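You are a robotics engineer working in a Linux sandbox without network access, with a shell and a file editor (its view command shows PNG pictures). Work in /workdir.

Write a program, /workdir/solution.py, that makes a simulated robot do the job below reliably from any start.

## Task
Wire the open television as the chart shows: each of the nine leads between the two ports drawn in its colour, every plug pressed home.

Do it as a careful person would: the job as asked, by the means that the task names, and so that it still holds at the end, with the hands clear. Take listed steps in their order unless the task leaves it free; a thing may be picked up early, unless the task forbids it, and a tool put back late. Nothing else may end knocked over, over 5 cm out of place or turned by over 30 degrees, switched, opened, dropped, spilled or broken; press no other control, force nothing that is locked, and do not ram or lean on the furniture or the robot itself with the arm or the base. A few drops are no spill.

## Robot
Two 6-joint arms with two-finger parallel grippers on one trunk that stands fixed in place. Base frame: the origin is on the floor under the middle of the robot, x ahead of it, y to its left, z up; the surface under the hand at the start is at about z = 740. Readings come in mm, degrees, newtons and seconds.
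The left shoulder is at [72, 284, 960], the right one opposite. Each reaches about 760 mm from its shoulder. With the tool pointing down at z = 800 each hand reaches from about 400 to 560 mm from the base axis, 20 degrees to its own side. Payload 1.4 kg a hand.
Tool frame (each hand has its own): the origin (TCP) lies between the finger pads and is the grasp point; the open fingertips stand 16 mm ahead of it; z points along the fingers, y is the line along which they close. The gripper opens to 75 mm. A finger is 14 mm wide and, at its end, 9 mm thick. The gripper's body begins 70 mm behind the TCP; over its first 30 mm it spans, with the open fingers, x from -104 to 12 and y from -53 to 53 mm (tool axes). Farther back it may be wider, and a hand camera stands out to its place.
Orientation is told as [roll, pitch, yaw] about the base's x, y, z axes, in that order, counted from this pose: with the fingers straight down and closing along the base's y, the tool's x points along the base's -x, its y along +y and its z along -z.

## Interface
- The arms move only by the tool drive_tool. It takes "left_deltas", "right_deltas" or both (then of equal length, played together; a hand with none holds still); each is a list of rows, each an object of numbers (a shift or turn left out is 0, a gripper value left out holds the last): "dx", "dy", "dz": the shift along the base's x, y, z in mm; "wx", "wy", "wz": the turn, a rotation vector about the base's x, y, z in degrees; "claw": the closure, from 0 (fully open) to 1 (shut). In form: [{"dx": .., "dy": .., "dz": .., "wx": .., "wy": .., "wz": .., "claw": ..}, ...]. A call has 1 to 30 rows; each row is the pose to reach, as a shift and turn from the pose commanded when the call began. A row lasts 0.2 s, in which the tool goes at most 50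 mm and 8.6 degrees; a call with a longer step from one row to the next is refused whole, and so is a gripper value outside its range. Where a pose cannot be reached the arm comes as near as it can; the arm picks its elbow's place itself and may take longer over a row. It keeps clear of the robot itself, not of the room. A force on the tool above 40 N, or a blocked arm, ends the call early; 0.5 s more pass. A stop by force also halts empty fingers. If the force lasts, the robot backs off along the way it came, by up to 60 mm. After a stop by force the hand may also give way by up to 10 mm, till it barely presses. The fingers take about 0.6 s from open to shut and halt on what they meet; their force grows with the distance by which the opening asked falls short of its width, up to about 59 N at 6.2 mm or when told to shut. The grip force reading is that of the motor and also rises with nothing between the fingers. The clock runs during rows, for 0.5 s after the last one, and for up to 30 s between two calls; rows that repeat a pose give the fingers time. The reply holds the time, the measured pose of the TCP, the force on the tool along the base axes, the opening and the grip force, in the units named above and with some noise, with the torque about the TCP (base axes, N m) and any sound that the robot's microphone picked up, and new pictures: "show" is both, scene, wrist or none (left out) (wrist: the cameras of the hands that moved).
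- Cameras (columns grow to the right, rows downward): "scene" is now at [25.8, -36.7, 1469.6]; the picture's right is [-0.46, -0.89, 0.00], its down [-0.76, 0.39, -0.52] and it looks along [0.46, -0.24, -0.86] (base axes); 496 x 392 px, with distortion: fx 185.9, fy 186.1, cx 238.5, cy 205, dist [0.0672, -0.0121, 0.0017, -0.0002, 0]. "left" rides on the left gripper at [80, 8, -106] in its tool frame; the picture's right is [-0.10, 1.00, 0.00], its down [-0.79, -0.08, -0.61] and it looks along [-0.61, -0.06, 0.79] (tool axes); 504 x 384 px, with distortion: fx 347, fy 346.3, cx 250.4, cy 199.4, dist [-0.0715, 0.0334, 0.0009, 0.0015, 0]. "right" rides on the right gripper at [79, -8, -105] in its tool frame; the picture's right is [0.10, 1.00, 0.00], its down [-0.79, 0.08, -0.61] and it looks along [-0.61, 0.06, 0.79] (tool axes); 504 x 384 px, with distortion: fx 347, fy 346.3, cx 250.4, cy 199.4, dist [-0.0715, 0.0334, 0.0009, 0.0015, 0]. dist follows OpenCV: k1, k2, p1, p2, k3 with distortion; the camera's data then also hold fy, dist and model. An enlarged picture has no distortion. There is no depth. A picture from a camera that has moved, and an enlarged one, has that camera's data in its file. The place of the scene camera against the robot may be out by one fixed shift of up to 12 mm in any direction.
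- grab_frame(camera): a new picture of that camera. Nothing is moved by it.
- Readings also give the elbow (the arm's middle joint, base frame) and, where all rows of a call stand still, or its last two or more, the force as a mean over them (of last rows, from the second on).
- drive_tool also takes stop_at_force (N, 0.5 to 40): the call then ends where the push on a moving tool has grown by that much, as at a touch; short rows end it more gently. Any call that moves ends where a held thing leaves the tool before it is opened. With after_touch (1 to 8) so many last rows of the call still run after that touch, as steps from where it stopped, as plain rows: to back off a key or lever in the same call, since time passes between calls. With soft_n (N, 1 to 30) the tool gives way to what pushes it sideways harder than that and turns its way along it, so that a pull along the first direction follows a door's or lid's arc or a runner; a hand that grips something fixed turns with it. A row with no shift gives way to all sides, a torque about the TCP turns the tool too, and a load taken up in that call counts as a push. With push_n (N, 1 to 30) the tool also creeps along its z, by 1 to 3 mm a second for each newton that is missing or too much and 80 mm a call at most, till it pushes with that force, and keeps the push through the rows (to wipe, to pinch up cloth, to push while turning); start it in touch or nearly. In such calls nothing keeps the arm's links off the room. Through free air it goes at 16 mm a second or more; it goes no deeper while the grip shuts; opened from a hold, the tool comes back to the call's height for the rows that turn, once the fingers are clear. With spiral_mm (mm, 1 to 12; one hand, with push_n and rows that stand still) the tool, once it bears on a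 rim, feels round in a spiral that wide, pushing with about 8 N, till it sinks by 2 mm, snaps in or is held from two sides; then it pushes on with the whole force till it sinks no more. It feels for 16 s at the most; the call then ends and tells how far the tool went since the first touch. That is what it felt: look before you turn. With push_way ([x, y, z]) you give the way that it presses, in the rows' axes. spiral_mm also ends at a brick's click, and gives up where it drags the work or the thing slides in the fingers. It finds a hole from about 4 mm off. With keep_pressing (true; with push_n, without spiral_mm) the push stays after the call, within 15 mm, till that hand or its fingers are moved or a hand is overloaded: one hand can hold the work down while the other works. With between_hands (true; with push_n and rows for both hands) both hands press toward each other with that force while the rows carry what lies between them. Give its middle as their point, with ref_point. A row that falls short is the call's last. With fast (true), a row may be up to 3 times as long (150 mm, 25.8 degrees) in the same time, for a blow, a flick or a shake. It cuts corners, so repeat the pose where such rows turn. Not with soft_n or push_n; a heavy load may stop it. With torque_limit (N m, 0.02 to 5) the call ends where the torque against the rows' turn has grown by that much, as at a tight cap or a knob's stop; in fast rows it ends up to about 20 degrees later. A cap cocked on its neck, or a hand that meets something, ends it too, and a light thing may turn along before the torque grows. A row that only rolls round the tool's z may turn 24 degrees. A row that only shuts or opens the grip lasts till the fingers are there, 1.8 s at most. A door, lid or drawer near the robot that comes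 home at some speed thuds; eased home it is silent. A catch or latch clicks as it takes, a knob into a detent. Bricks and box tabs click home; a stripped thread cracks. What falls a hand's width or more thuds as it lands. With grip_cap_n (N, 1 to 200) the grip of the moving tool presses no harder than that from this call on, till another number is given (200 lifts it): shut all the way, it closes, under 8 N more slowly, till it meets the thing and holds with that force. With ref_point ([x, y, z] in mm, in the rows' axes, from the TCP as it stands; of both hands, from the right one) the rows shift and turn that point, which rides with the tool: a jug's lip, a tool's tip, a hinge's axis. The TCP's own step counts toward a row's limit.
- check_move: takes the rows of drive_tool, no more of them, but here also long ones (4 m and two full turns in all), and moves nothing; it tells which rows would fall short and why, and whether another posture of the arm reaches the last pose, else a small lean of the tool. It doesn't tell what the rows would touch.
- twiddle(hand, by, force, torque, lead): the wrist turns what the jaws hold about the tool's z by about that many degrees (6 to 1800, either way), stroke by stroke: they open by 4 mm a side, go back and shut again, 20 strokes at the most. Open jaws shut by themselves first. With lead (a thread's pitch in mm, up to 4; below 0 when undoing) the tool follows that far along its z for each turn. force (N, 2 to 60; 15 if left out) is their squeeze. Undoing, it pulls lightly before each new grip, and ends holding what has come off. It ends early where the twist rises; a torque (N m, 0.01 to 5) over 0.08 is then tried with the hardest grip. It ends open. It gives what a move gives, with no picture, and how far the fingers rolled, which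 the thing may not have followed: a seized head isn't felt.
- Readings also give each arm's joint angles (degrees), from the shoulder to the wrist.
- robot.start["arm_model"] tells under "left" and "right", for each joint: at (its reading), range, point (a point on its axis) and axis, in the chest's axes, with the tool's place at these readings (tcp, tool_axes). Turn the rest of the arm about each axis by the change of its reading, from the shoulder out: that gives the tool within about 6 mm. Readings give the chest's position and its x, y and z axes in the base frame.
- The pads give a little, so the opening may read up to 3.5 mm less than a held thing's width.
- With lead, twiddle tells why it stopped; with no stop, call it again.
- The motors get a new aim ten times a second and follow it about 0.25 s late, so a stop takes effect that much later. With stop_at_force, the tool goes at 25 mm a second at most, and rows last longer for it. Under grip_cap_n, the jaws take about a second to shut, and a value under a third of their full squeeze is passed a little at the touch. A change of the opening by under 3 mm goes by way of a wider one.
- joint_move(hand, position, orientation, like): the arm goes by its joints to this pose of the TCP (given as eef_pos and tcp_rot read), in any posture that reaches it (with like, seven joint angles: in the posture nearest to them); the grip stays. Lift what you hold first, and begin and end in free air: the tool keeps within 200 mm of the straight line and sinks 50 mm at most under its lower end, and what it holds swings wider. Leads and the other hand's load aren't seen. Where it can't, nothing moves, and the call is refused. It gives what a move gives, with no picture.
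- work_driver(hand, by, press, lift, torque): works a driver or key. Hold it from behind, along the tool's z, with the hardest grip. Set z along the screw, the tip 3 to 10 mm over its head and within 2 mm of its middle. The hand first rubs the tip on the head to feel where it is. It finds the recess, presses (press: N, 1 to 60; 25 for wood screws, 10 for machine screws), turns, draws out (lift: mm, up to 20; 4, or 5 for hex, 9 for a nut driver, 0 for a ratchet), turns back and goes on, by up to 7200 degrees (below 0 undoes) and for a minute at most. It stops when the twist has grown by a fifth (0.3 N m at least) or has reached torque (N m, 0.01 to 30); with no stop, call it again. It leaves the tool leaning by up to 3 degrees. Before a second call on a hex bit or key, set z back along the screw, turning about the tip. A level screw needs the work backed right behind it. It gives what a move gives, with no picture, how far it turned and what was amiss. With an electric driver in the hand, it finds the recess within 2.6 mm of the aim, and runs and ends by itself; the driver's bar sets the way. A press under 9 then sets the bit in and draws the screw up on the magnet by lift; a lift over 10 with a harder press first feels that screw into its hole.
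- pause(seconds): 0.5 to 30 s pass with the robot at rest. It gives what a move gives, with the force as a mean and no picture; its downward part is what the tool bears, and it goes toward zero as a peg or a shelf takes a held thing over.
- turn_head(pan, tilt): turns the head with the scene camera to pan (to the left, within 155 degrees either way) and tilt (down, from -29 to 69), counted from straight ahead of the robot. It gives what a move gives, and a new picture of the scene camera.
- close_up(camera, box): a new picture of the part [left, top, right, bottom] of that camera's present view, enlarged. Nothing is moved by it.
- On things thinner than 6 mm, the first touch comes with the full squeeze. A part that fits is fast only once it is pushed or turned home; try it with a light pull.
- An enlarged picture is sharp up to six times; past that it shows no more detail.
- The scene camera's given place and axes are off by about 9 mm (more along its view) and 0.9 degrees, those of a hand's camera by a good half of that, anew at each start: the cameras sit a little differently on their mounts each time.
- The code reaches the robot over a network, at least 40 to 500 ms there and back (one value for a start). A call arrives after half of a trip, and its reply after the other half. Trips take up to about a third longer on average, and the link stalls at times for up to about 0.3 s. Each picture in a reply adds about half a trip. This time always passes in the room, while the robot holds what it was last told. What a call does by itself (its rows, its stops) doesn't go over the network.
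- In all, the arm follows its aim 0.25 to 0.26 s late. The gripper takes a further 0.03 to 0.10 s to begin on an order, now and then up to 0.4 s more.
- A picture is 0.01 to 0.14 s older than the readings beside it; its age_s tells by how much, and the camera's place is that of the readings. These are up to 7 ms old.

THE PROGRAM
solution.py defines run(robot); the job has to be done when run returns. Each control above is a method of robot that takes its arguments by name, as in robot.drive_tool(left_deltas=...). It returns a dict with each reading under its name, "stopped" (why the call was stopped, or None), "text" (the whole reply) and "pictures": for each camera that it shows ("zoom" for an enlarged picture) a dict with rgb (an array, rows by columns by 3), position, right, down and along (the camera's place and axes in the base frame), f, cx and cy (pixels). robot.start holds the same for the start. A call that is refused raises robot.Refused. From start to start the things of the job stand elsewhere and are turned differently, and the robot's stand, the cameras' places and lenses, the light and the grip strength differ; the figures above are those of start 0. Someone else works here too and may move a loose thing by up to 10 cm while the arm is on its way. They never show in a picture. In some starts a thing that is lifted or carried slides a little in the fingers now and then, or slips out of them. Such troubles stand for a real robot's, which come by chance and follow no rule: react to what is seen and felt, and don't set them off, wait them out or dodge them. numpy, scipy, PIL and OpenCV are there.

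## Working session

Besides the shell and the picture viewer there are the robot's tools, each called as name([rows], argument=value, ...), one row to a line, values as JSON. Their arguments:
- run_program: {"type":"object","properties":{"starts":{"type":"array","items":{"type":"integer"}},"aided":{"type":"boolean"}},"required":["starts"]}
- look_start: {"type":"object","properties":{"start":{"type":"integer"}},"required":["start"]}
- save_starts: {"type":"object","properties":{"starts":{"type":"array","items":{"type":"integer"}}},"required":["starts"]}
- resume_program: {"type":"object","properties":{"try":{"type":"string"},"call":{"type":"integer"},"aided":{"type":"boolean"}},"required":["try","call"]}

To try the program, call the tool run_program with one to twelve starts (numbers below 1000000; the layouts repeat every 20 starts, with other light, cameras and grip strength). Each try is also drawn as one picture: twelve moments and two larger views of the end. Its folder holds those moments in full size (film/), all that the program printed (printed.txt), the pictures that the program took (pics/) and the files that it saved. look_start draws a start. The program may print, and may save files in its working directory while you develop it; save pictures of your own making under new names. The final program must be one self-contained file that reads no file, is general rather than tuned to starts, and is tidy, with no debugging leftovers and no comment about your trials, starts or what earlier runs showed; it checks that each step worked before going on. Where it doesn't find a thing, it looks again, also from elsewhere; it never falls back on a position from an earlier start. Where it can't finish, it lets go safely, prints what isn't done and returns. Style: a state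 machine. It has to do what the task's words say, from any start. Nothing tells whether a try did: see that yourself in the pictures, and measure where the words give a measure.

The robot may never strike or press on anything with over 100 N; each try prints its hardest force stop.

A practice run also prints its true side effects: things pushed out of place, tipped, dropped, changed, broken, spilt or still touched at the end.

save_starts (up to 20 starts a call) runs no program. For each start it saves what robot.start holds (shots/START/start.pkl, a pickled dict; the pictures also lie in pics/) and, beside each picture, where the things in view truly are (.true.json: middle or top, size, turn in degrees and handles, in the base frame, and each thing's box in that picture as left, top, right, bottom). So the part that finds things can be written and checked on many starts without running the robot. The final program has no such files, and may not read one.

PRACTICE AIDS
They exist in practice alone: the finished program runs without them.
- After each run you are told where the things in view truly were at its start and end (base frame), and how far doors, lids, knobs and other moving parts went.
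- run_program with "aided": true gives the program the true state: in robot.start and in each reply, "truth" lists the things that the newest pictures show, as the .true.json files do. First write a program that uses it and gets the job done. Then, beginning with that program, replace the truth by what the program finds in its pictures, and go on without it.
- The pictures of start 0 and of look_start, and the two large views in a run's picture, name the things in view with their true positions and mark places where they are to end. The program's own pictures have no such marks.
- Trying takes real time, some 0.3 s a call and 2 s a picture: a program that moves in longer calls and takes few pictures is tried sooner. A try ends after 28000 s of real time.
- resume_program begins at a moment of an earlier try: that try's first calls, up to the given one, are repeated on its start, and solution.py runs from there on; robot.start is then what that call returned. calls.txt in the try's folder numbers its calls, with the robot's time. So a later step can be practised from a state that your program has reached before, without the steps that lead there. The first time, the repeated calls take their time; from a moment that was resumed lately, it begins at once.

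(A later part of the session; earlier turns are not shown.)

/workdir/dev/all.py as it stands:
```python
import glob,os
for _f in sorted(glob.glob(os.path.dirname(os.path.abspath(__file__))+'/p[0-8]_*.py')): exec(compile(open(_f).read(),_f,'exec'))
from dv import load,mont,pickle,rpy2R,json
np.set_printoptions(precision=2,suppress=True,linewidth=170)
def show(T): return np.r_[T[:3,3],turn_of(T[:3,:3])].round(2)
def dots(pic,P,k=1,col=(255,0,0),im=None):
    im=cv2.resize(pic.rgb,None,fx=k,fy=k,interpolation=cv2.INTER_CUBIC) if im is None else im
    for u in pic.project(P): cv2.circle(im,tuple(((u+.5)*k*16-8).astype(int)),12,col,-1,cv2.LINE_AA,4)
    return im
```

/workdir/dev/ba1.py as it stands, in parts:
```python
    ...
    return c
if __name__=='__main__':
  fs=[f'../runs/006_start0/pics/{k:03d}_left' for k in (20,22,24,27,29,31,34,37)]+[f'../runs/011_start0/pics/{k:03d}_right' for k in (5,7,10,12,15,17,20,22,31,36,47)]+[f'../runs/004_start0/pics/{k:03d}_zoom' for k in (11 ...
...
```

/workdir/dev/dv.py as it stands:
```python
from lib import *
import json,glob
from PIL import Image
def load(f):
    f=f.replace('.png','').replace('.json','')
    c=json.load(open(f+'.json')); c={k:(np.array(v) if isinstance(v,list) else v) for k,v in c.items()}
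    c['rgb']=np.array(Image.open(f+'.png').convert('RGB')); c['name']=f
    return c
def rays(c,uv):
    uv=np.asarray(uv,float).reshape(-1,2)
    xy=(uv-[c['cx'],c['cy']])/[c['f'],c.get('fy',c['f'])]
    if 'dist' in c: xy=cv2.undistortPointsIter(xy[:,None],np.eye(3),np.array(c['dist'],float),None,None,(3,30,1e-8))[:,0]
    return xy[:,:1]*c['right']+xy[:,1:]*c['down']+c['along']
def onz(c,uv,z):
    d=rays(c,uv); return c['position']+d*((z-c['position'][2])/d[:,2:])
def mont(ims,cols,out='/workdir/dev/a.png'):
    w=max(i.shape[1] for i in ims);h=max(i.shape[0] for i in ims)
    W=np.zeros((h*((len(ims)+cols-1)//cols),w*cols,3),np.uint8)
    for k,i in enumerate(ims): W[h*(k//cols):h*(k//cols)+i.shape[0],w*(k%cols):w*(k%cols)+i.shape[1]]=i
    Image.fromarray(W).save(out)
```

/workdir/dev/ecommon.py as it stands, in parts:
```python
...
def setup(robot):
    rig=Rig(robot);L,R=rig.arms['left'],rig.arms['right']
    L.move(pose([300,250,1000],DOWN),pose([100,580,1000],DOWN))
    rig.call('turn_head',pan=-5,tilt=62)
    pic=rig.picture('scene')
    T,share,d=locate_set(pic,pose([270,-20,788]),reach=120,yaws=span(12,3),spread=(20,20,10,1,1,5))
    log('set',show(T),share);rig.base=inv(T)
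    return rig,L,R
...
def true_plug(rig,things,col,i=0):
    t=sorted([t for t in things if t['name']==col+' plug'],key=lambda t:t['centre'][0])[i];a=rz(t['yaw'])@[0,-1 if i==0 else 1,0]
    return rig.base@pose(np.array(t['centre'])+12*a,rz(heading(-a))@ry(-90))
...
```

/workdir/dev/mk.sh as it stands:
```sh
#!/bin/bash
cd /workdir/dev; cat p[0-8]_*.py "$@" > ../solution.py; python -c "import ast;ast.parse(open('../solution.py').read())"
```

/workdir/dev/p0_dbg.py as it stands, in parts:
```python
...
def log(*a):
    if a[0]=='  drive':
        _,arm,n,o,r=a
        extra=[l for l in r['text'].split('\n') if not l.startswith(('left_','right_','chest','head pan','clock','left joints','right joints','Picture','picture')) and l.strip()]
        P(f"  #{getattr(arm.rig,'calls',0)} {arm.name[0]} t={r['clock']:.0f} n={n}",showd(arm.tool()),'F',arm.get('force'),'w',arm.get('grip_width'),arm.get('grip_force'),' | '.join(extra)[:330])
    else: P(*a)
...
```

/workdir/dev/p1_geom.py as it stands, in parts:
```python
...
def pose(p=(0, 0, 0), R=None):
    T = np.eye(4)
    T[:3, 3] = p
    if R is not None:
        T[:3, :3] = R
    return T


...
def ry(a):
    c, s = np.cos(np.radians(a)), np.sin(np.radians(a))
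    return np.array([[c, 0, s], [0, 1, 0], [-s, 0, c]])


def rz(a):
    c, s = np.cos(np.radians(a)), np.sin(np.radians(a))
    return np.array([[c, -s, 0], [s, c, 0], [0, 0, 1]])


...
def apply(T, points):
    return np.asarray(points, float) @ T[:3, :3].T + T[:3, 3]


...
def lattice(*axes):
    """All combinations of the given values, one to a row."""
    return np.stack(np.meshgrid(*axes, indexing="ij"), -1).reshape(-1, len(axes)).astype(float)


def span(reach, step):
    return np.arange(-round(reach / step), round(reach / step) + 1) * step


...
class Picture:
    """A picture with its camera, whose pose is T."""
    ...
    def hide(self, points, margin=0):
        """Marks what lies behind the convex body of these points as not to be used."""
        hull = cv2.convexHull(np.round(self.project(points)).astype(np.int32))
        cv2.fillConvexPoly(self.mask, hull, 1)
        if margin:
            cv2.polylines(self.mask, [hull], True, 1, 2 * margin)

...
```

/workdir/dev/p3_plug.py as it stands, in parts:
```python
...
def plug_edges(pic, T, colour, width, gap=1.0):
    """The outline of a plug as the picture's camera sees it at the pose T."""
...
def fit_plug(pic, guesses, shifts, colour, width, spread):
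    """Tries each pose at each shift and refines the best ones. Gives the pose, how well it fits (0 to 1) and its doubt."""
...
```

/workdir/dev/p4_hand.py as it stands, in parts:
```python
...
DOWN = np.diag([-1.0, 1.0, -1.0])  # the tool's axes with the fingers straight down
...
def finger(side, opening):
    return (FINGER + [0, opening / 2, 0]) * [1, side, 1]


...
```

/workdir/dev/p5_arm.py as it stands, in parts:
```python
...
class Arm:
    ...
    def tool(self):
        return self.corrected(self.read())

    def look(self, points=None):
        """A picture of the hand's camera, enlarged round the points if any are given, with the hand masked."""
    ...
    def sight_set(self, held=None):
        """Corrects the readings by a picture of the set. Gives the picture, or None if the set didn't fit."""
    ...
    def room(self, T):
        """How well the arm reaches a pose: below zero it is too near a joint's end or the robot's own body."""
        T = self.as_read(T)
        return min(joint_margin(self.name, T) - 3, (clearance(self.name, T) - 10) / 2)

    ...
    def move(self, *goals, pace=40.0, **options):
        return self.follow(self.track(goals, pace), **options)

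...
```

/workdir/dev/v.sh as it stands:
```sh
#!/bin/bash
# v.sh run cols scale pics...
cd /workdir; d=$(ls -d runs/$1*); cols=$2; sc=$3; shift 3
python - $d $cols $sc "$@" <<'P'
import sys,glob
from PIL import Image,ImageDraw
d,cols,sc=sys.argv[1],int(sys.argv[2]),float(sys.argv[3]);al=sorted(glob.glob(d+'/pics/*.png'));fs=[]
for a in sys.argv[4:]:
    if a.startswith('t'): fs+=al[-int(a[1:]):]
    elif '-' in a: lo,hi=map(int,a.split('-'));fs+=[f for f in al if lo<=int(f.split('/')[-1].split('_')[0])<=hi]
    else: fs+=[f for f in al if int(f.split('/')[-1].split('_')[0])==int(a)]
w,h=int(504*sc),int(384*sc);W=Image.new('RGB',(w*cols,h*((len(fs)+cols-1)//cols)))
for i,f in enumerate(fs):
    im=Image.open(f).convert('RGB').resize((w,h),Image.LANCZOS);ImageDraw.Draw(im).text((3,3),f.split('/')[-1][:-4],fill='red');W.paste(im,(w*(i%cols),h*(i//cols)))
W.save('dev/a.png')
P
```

```bash
cd /workdir/dev; cut -c1-170 ../runs/025_start0/log.txt | grep -E "LEAD|piv |after|inserted|pressed|tip|heard|^H|reach|floor" | head -150; grep -B1 floor ../runs/025_start0/log.txt | grep '#'
```

```text
LEAD yellow
floor by touch -40.5734724258556 by sight -43.963435323938185
H [13.3 -0.  20.8  0.  64.5  0. ]
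     piv 41 lead 6 geom 39 [-0.  -0.1 -1.8] true 56
     piv 25 lead 6 geom 39 [-0.1 -0.2  1.2] true 55
     piv 25 lead 7.9 geom 36 [-0.1 -0.   0.5] true 54
     piv 22 lead 9.3 geom 32 [-0.   0.2  0.4] true 53
     piv 18 lead 10.9 geom 26 [0.2 0.5 0.8] true 49
     piv 12 lead 12.4 geom 19 [-0.2  0.9  0.7] true 41
     piv 5 lead 13.4 geom 2 [-0.2  1.2  1.7] true 30
   zoom 36 after ([338.0, 33.0, 806.0], -90.0, 30)
LEAD blue
floor by touch -45.976885602267046 by sight -45.48361918842838
H [13.9 -0.  17.2  0.  74.6  0. ]
     piv 49 lead 6 geom 63 [2.  0.5 1.3] true 59
     piv 49 lead 8.6 geom 63 [0.5 0.2 2.9] true 53
     piv 49 lead 10.0 geom 54 [ 0.  -0.1  1.4] true 49
     piv 40 lead 10.5 geom 39 [ 0.   0.1 -0.5] true 42
     piv 25 lead 10.5 geom 24 [ 0.1 -0.2 -1. ] true 34
     piv 10 lead 10.5 geom 4 [-0.2 -0.6 -0.7] true 18
   zoom 71 after ([437.0, 40.0, 809.0], -89.0, 17)
  tip [-1.9  0.9 -4.6] False
   zoom 77 inserted ([424.0, 42.0, 798.0], -88.0, 14)
   zoom 79 pressed ([424.0, 41.0, 797.0], -88.0, 14)
LEAD brown
floor by touch -47.9872199299984 by sight -46.27633438611338
H [15.8  0.  15.4  0.  80.3  0. ]
     piv 61 lead 6 geom 75 [0.4 0.  1.5] true 76
     piv 61 lead 6.8 geom 75 [0.2 0.1 1.7] true 75
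     piv 61 lead 7.6 geom 75 [0.2 0.2 1.5] true 75
     piv 61 lead 8.3 geom 73 [0.  0.2 1.2] true 75
     piv 59 lead 8.8 geom 73 [-0.1  0.2  1.4] true 75
     piv 59 lead 9.5 geom 67 [0.1 0.6 0.1] true 74
     piv 53 lead 10.0 geom 65 [0.  0.5 0.4] true 74
     piv 51 lead 10.9 geom 62 [-0.1  0.1  0.7] true 73
     piv 48 lead 11.7 geom 55 [-0.  -0.2  0.8] true 73
     piv 41 lead 12.3 geom 49 [-0.1 -0.2  1.1] true 74
     piv 35 lead 13.2 geom 0 [-0.1 -1.2 -4.4] true 74
   zoom 122 after ([367.0, -57.0, 806.0], -89.0, 75)
LEAD green
floor by touch -45.46254453647751 by sight -43.642428771122106
H [14.6  0.  15.3  0.  80.1  0. ]
     piv 56 lead 6 geom 29 [ 0.2 -1.5 -7.7] true 90
     piv 15 lead 6 geom 0 [-1.6 -0.1 -3.7] true 90
   zoom 151 after ([274.0, -273.0, 748.0], -90.0, 90)
  #12 r t=23 n=1 [  26.  -144.8  -23.     0.4   25.5    0.3] F [0.1 0.3 4. ] w 10.9 2.2 
  #47 r t=66 n=1 [  18.3 -182.6  -28.6   -0.2   15.4    0.3] F [-0.7 -0.7  3.2] w 17.7 1.4 
  #90 r t=123 n=1 [  19.1 -221.4  -31.    -0.1    9.7   -0.2] F [-0.3  0.8  3.3] w 13.7 2.0 
  #136 r t=170 n=1 [  15.7 -253.5  -28.4   -0.3    9.9   -0.6] F [-1.   0.3  2.7] w 16.0 0.1 
```

```bash
cd /workdir/dev; cat > zv.py <<'E'
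from all import *
import sys,glob
D=pickle.load(open(glob.glob(f'../runs/{sys.argv[1]}*/data.pkl')[0],'rb'))
ns=[]
for a in sys.argv[2:]:
    lo,hi=(a.split('-')*2)[:2] if '-' not in a else a.split('-');ns+=range(int(lo),int(hi)+1)
ims=[]
for d in D:
    if d['n'] in ns:
        im=d['rgb'][:330,130:370].copy();cv2.putText(im,f"{d['n']} {d['tag']} {d['truth'] and d['truth'][2]}",(5,320),0,0.6,(255,0,0),2);ims.append(im)
mont(ims,8)
E
python zv.py 025 13-36 48-79 91-122; sed -n 14,45p ../runs/025_start0/log.txt | grep -v piv | cut -c1-120
```

```text
H [13.3 -0.  20.8  0.  64.5  0. ]
   zoom 13 picked ([275.0, -164.0, 749.0], -90.0, 90)
  #14 r t=25 n=2 [  25.4 -145.5   14.4    0.4   25.6    0.2] F [ 1.1 -0.1 -2. ] w 10.9 2.8 
  #15 r t=27 n=11 [79.1 50.1 54.3  0.1 -9.6  0. ] F [-3.8 -4.7 -0.5] w 10.9 3.0 
sight [ 2.6 -2.1  1.8  0.3 -0.1 -0.3] 0.9 [0.2 0.1 0.2 0.1 0.1 0.1]
  #17 r t=29 n=1 [88.  52.2 50.5  0.1 -9.9  0.2] F [-1.4 -2.7  0.8] w 10.9 3.3 
sight [ 1.3  1.4 -0.3 -0.1 -0.  -0.2] 0.89 [0.1 0.1 0.2 0.1 0.1 0.1]
  #19 r t=32 n=12 [91.4 51.8 16.6  0.1 -9.9  0.1] F [1.1 0.8 0. ] w 10.9 3.1 
  #20 r t=34 n=6 [ 84.2  51.9  17.7   0.  -10.4  -0.3] F [ 1.4 -0.5 -1.5] w 10.9 3.0 
  #22 r t=35 n=2 [ 84.   51.8  20.6   0.1 -10.9  -0.4] F [ 4.8  4.7 -1.6] w 10.9 2.9 
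  #24 r t=36 n=1 [ 83.2  51.9  20.6   0.3 -11.4  -0.5] F [ 3.5  1.  -0.3] w 10.9 3.1 
  #26 r t=37 n=1 [ 82.5  52.2  21.1   0.3 -11.6  -0.6] F [3.2 0.7 0. ] w 10.9 2.9 
  #28 r t=38 n=1 [ 81.4  52.5  22.2   0.3 -12.   -0.7] F [3.4 1.7 0.8] w 10.9 3.2 
  #30 r t=40 n=2 [ 79.2  52.9  23.    0.3 -12.2  -0.7] F [ 3.   2.4 -0.8] w 10.9 2.8 
  #32 r t=41 n=2 [ 74.9  53.2  24.8   0.4 -12.2  -0.7] F [2.9 1.7 0.1] w 10.9 3.3 
  #34 r t=43 n=5 [ 78.6  51.3  35.6  -0.2 -11.8  -0.7] F [-3.  -3.2 -1.4] w 10.9 3.6 
  #35 r t=44 n=1 [ 78.4  51.9  36.9  -0.1 -11.9  -0.6] F [-0.7  0.  -1.3] w 9.6 48.6 
   zoom 36 after ([338.0, 33.0, 806.0], -90.0, 30)
```

View /workdir/dev/a.png

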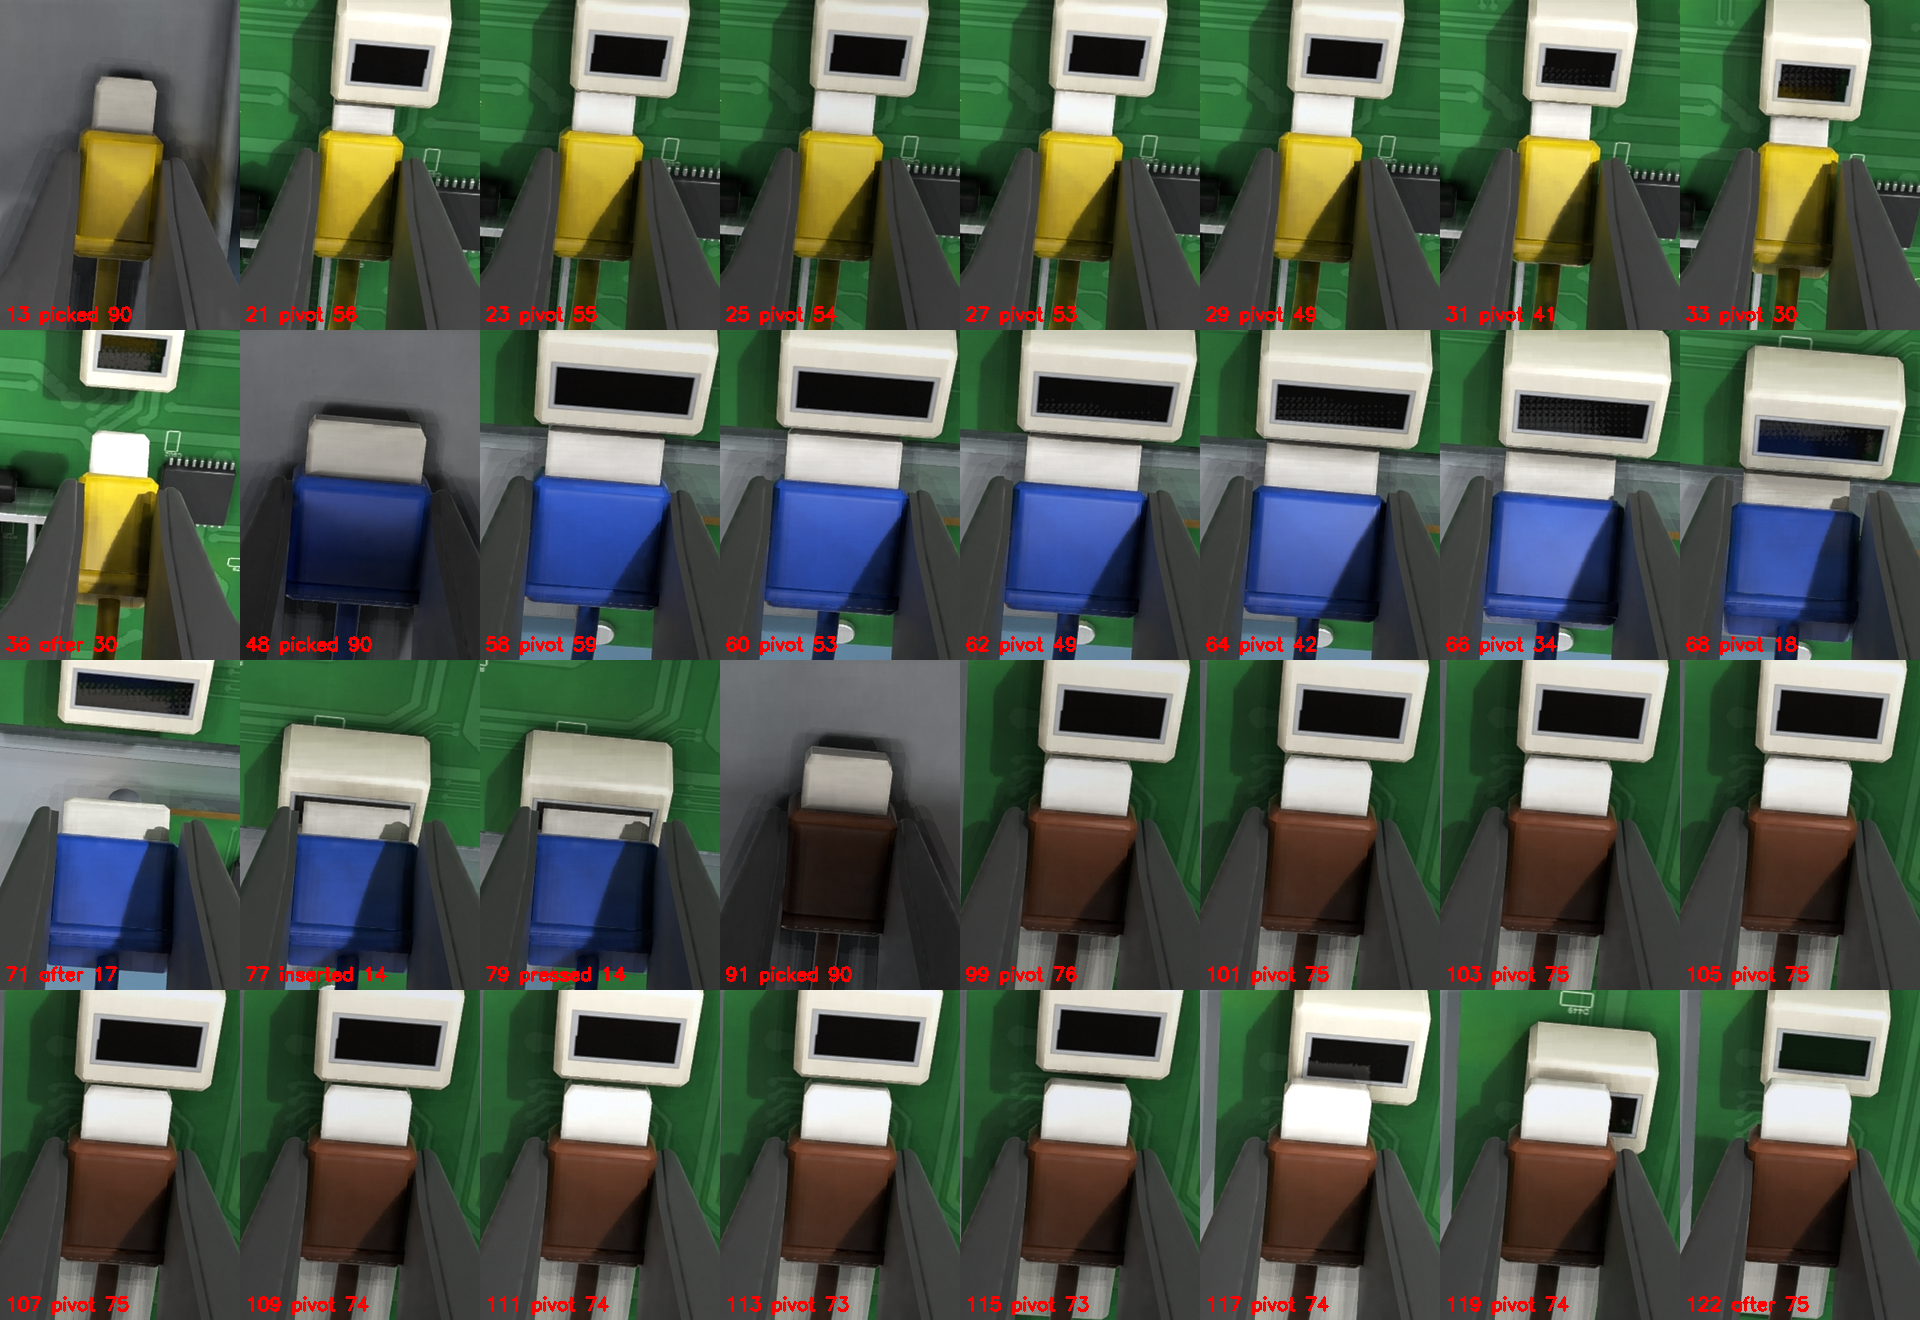

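```bash
cd /workdir/dev; cat > held.py <<'E'
from all import *
import glob,time,sys
def mk(d):
    T=d['mount'];pic=Picture(dict(rgb=d['rgb'],right=T[:3,0],down=T[:3,1],along=T[:3,2],position=T[:3,3],f=d['f'][0],fy=d['f'][1],cx=d['c'][0],cy=d['c'][1]))
    for side in (-1,1): pic.hide(finger(side,d['opening']),int(pic.f[0]/400))
    return pic
def data(runs):
    for r in runs:
        for d in pickle.load(open(glob.glob(f'../runs/{r}*/data.pkl')[0],'rb')):
            t=d['truth']
            if isinstance(t,list): t=t[0] if t else None
            if t is None or d['opening']>20 or d['opening']<6: continue
            lean=np.degrees(np.arctan2(-d['tool'][0,2],-d['tool'][2,2]))
            d['alpha']=t[2]-lean;d['run']=r;d['lean']=lean;d['tilt']=t[2]
            yield d
def crop(pic,P,txt):
    im=dots(pic,P)[:330,130:370].copy();cv2.putText(im,txt,(5,320),0,0.55,(255,0,0),2);return im
if __name__=='__main__':
    ims=[]
    for d in data(['021','025']):
        if d['alpha']>60 or (d['run']=='021' and d['n'] not in (36,38,40,45,47,54,71,88,90,103,105)): continue
        pic=mk(d);c=np.array([-1.5,0,12.3]);t=time.time()
        G=[pose(c,ry(a))@pose([0,0,16.5]) for a in d['alpha']+7+span(24,6)]
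        H,sh,dd=fit_plug(pic,G,lattice(span(3,.75),[-1,0,1],[0])@ry(-33).T,d['col'],d['w'],(2,1,2,1.5,12,1.5))
        al=np.degrees(np.arctan2(H[0,2],H[2,2]))
        print(d['run'],d['n'],d['col'],'true %.0f est %.0f'%(d['alpha'],al),apply(H,[0,0,-16.5]),H[:3,3],round(sh,2),dd[[0,2,4]],round(time.time()-t,1))
        ims.append(crop(pic,apply(H,plug_edges(pic,H,d['col'],d['w'])[:,:3]),'%d %.0f/%.0f'%(d['n'],d['alpha'],al)))
    mont(ims,8)
E
python held.py
```

```text
021 36 yellow true 56 est 46 [-1.87  0.2  13.05] [10.09  0.09 24.43] 0.59 [1.62 0.47 1.45] 0.4
021 38 yellow true 43 est 39 [-2.63  1.06 10.7 ] [ 7.86  1.3  23.43] 0.61 [1.44 0.58 1.54] 0.3
021 40 yellow true 34 est 37 [-4.34  1.15 10.63] [ 5.52  1.   23.86] 0.72 [1.33 0.59 1.17] 0.3
021 45 yellow true 26 est 10 [-3.94  1.14 10.63] [-1.02  1.07 26.87] 0.69 [1.19 1.21 1.22] 0.4
021 47 yellow true 21 est 1 [-4.18  0.03 10.52] [-3.86 -0.04 27.02] 0.67 [0.81 1.22 1.14] 0.3
021 54 yellow true 20 est 16 [-5.34 -0.37 10.39] [-0.72 -0.46 26.23] 0.91 [1.4  1.31 0.84] 0.4
021 71 yellow true 21 est 15 [-5.36 -0.35 10.16] [-1.04 -0.46 26.08] 0.86 [1.41 1.36 0.79] 0.3
021 88 yellow true 22 est 20 [-2.26  0.18 11.51] [ 3.39  0.17 27.01] 0.81 [1.4 1.2 0.8] 0.3
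021 90 yellow true 29 est 9 [-0.43  1.12 12.33] [ 2.19  1.04 28.62] 0.69 [0.82 0.97 0.81] 0.3
021 103 yellow true 22 est 14 [-5.53 -0.37 10.3 ] [-1.55 -0.51 26.31] 0.87 [1.38 1.39 0.73] 0.4
021 105 yellow true 36 est 21 [-3.88 -1.02 10.54] [ 1.96 -1.16 25.97] 0.38 [1.49 1.02 1.99] 0.3
025 31 yellow true 53 est 65 [-1.75 -0.05 13.61] [13.25  0.02 20.5 ] 0.78 [1.4  0.07 1.27] 0.3
025 33 yellow true 42 est 23 [-2.3   0.26 11.32] [ 4.23  0.19 26.47] 0.87 [1.36 1.04 0.86] 0.4
025 36 yellow true 42 est 43 [-3.54  0.03 12.78] [ 7.8   0.13 24.77] 0.91 [1.53 0.51 1.28] 0.3
025 64 blue true 56 est 49 [-4.37  0.32 10.75] [ 8.14  0.31 21.49] 0.77 [1.01 0.23 1.07] 0.4
025 66 blue true 48 est 83 [-1.28  0.24  8.44] [15.08  0.13 10.58] 0.74 [0.55 0.26 0.86] 0.4
025 68 blue true 32 est 41 [-3.36 -0.38 10.82] [ 7.46 -0.63 23.28] 0.52 [1.35 0.18 7.47] 0.4
025 71 blue true 30 est 10 [-3.62  0.56 11.37] [-0.84  0.32 27.63] 0.64 [0.9  0.95 0.82] 0.4
025 77 blue true 30 est 23 [-3.26  0.56 11.09] [ 3.19  0.28 26.28] 0.55 [1.28 0.84 1.49] 0.5
025 79 blue true 31 est 18 [-3.1  -1.16 10.75] [ 1.95 -1.45 26.46] 0.51 [1.23 0.96 1.36] 0.4
```

View /workdir/dev/a.png

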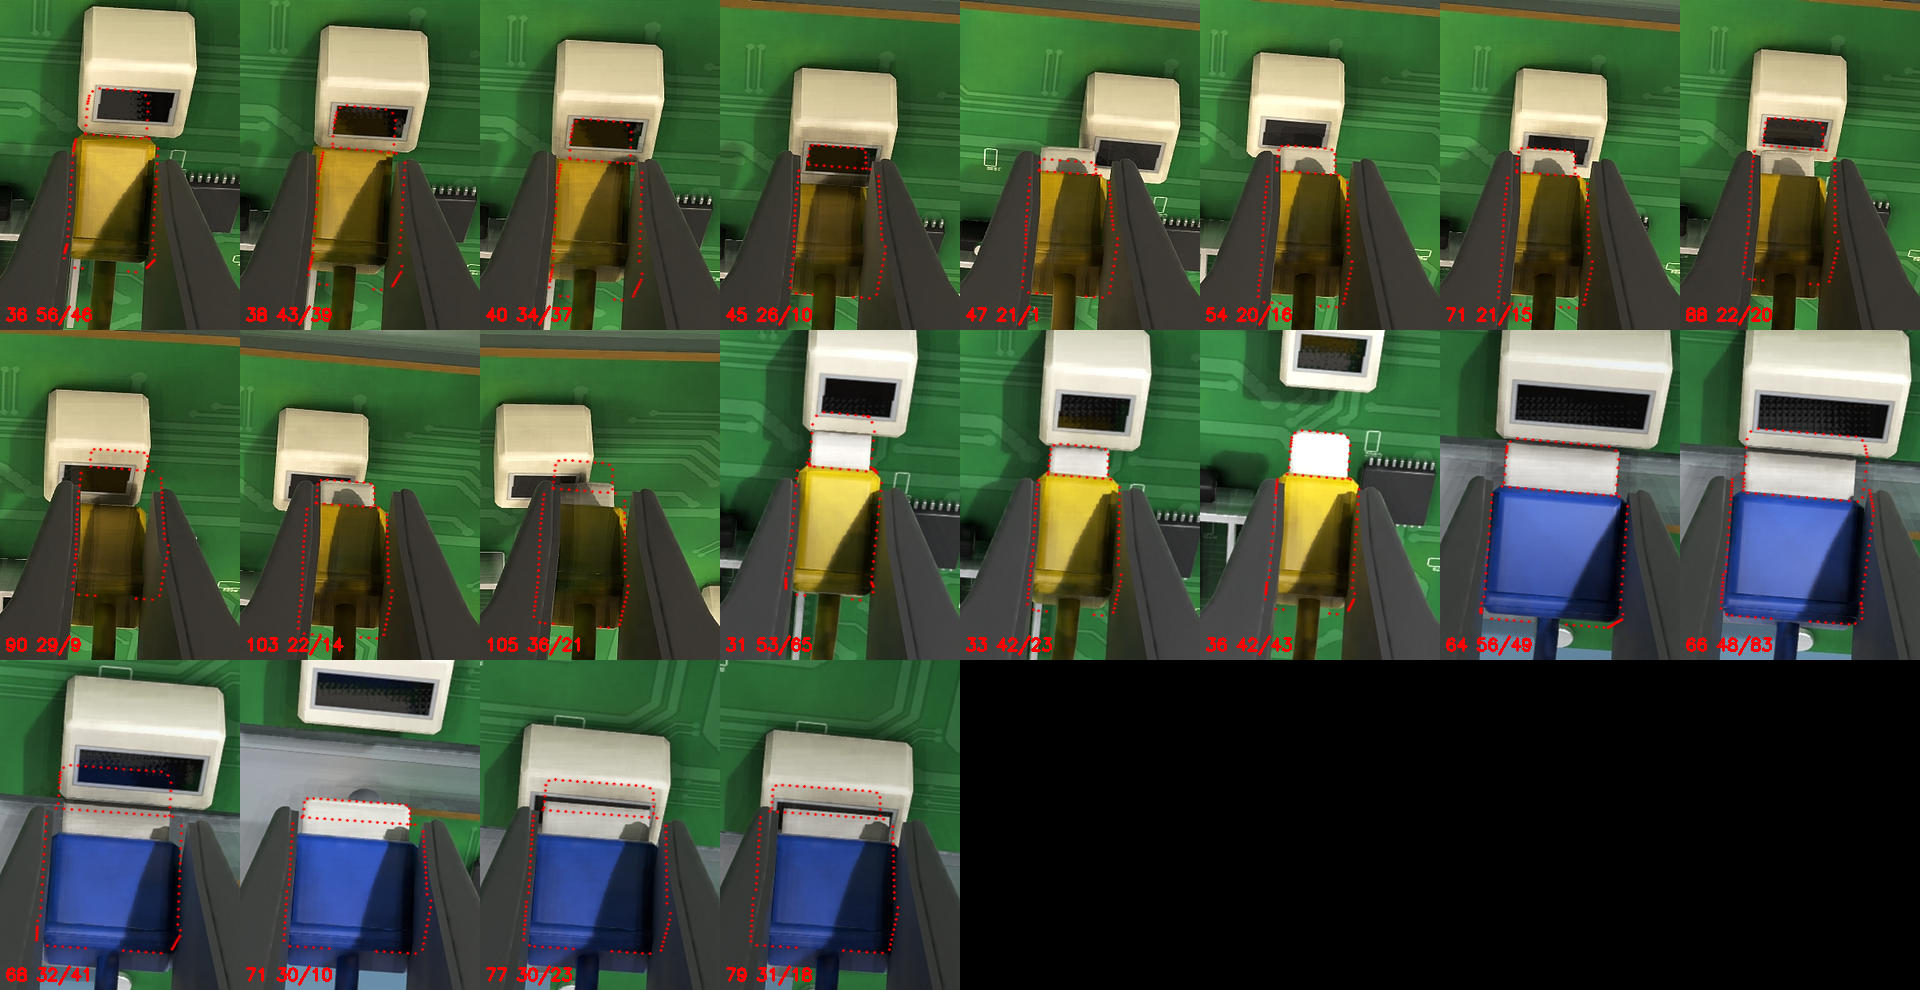

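```bash
cd /workdir/dev; python - <<'E'
import json
for t in json.load(open('/workdir/shots/0/pics/000_right.true.json'))['things'][:6]: print(t)
E
cat > e18.py <<'E'
def run(robot):
    rig,L,R=setup(robot);things=robot.start['truth']
    R.move(pose([100,0,110],DOWN));R.sight_set()
    D=[]
    for col,i,views in (('blue',0,((0,0),(0,25),(70,0),(90,-25))),('yellow',0,((0,10),(90,0),(90,-25))),('blue',1,((0,-20),(0,-35),(90,-25))),('orange',0,((-90,-25),(0,0)))):
        P=true_plug(rig,things,col,i)
        for yaw,lean in views:
            Rm=rz(yaw)@ry(lean)@DOWN;c=apply(P,[0,0,-12])
            G=pose(c-Rm@[-5,0,42],Rm)
            if R.room(G)<0: log('skip',col,yaw,lean);continue
            R.move(pose([0,0,60])@R.tool(),pose([0,0,60])@G,G)
            pic=R.look(apply(P,lattice([0],[-22,22],[-46,22])));D.append((col,i,P,pic.rgb,pic.T,pic.f,pic.c))
    pickle.dump(D,open('data.pkl','wb'))
E
./mk.sh ecommon.py e18.py
```

```text
{'name': 'yellow lead', 'centre': [388.0, -165.0, 746.0], 'corners': [[286.0, -165.0, 748.0], [286.0, -165.0, 748.0], [490.0, -165.0, 748.0], [490.0, -165.0, 748.0]], 'top_z': 748.0, 'box': [321, 78, 368, 225]}
{'name': 'yellow plug', 'centre': [275.0, -165.0, 748.0], 'size': [11.0, 9.0, 24.0], 'yaw': -90.0, 'tilt': 90, 'foot_top_z': [744.0, 753.0], 'box': [360, 52, 379, 79]}
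{'name': 'yellow plug', 'centre': [501.0, -165.0, 748.0], 'size': [11.0, 9.0, 24.0], 'yaw': -90.0, 'tilt': 90, 'foot_top_z': [744.0, 753.0], 'box': [316, 222, 327, 237]}
{'name': 'blue lead', 'centre': [388.0, -200.0, 746.0], 'corners': [[286.0, -200.0, 748.0], [286.0, -200.0, 748.0], [490.0, -200.0, 748.0], [490.0, -200.0, 748.0]], 'top_z': 748.0, 'box': [296, 75, 335, 224]}
{'name': 'blue plug', 'centre': [275.0, -200.0, 748.0], 'size': [18.0, 9.0, 24.0], 'yaw': -90.0, 'tilt': 90, 'foot_top_z': [744.0, 753.0], 'box': [323, 48, 347, 76]}
{'name': 'blue plug', 'centre': [501.0, -200.0, 748.0], 'size': [18.0, 9.0, 24.0], 'yaw': -90.0, 'tilt': 90, 'foot_top_z': [744.0, 753.0], 'box': [289, 221, 305, 236]}
```

run_program(starts=[0], aided=true)

```text
start 0: the program crashed; ended at 45 s after 25 calls; force stops 0; side effects: none; picture: runs/026_start0/film.png
truly, at the start (base frame, mm): yellow lead middle [388.0, -165.0, 746.0]; yellow plug middle [275.0, -165.0, 748.0], turned -90.0 degrees; yellow plug middle [501.0, -165.0, 748.0], turned -90.0 degrees; blue lead middle [388.0, -200.0, 746.0]; blue plug middle [275.0, -200.0, 748.0], turned -90.0 degrees; blue plug middle [501.0, -200.0, 748.0], turned -90.0 degrees; brown lead middle [388.0, -235.0, 746.0]; brown plug middle [275.0, -235.0, 748.0], turned -90.0 degrees; brown plug middle [501.0, -235.0, 748.0], turned -90.0 degrees; green lead middle [388.0, -270.0, 746.0]; green plug middle [275.0, -270.0, 748.0], turned -90.0 degrees; green plug middle [501.0, -270.0, 748.0], turned -90.0 degrees; white lead middle [388.0, -305.0, 746.0]; white plug middle [275.0, -305.0, 748.0], turned -90.0 degrees; white plug middle [501.0, -305.0, 748.0], turned -90.0 degrees; pink lead middle [388.0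, -340.0, 746.0]
truly, at the end (base frame, mm): yellow lead middle [388.0, -165.0, 746.0]; yellow plug middle [275.0, -165.0, 748.0], turned -90.0 degrees; yellow plug middle [501.0, -165.0, 748.0], turned -90.0 degrees; blue lead middle [388.0, -200.0, 746.0]; blue plug middle [275.0, -200.0, 748.0], turned -90.0 degrees; blue plug middle [501.0, -200.0, 748.0], turned -90.0 degrees; brown lead middle [388.0, -235.0, 746.0]; brown plug middle [275.0, -235.0, 748.0], turned -90.0 degrees; brown plug middle [501.0, -235.0, 748.0], turned -90.0 degrees; green lead middle [388.0, -270.0, 746.0]; green plug middle [275.0, -270.0, 748.0], turned -90.0 degrees; green plug middle [501.0, -270.0, 748.0], turned -90.0 degrees; white lead middle [388.0, -305.0, 746.0]; white plug middle [275.0, -305.0, 748.0], turned -90.0 degrees; white plug middle [501.0, -305.0, 748.0], turned -90.0 degrees; pink lead middle [388.0, -340.0, 746.0]
Traceback (most recent call last):
  File "solution.py", line 751, in run
    P=true_plug(rig,things,col,i)
  File "solution.py", line 682, in true_plug
    t=sorted([t for t in things if t['name']==col+' plug'],key=lambda t:t['centre'][0])[i];a=rz(t['yaw'])@[0,-1 if i==0 else 1,0]
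      ~~~~~~~~~~~~~~~~~~~~~~~~~~~~~~~~~~~~~~~~~~~~~~~~~~~~~~~~~~~~~~~~~~~~~~~~~~~~~~~~~^^^
IndexError: list index out of range
```

```bash
cd /workdir/dev; grep skip ../runs/026_start0/log.txt; python - <<'E'
from all import *
D=pickle.load(open('../runs/026_start0/data.pkl','rb'))
mont([d[3] for d in D],4)
E
```

```text
Traceback (most recent call last):
  File "<stdin>", line 2, in <module>
FileNotFoundError: [Errno 2] No such file or directory: '../runs/026_start0/data.pkl'
```

View /workdir/dev/a.png

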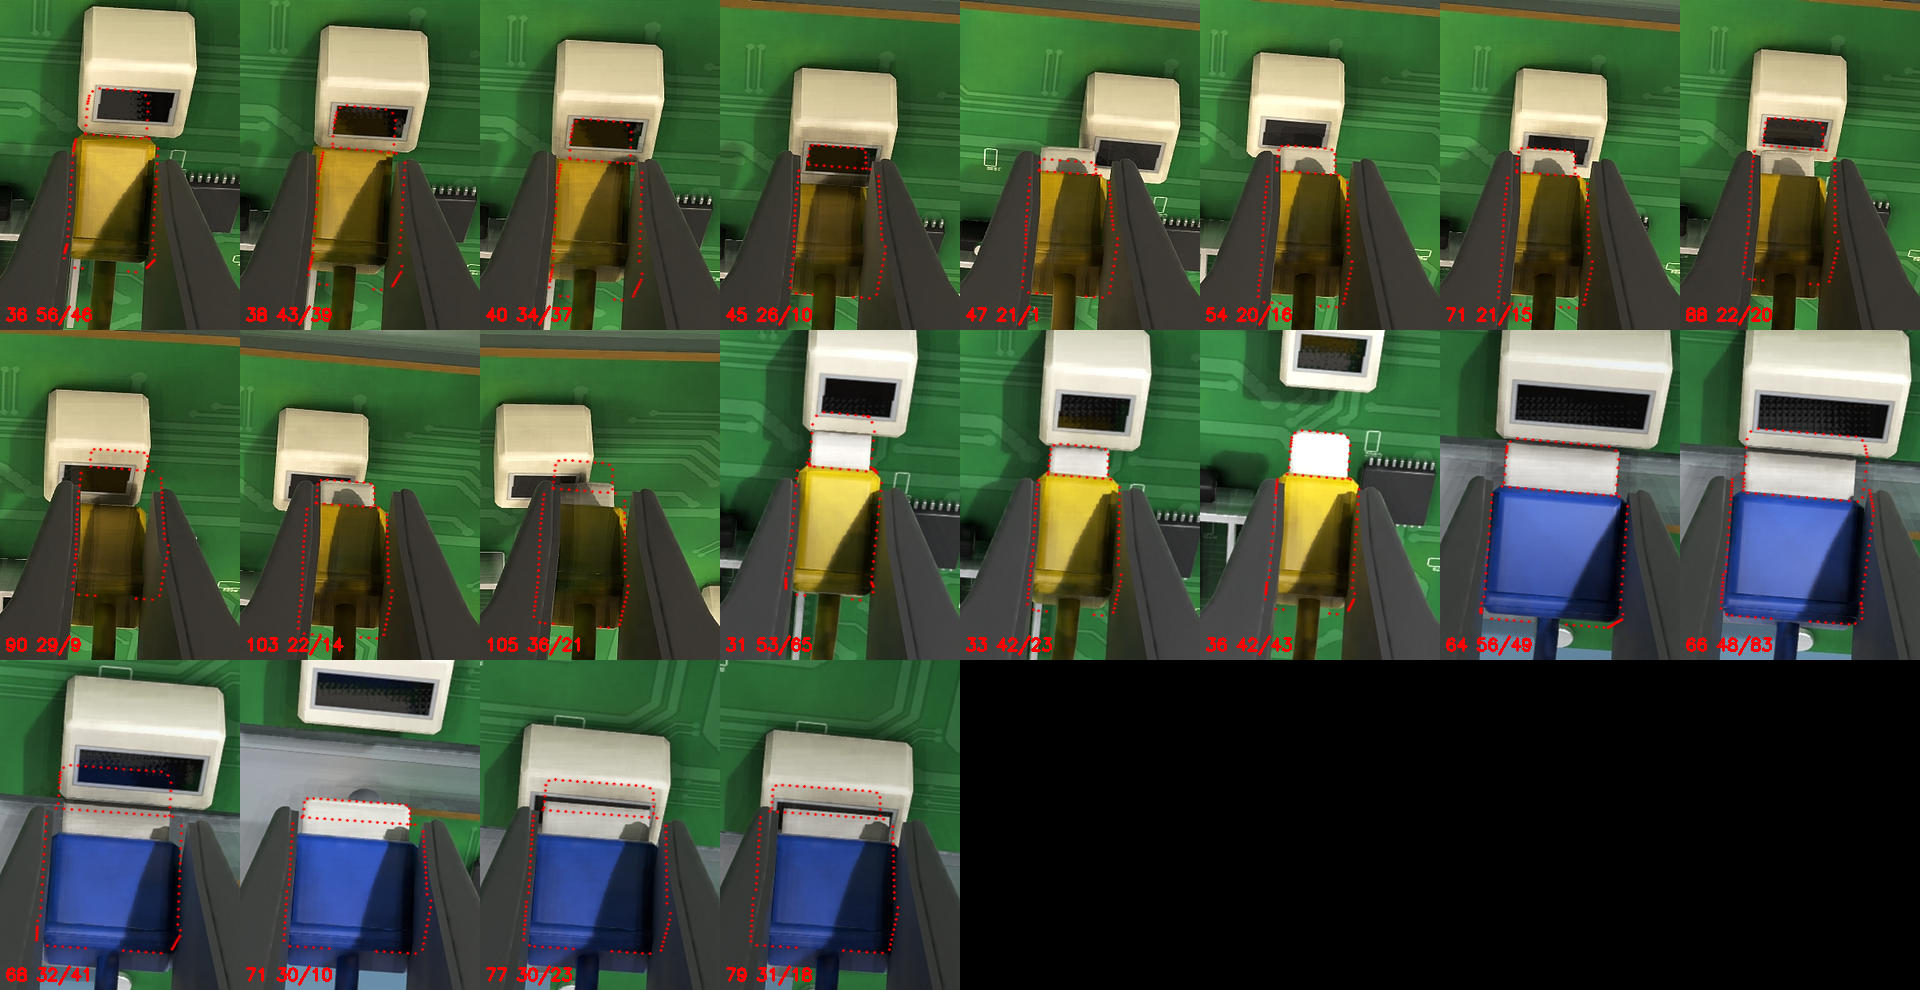

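```bash
cd /workdir/dev; grep skip ../runs/026_start0/log.txt; ./v.sh 026 4 0.9 t8
```

```text
(no output)
```

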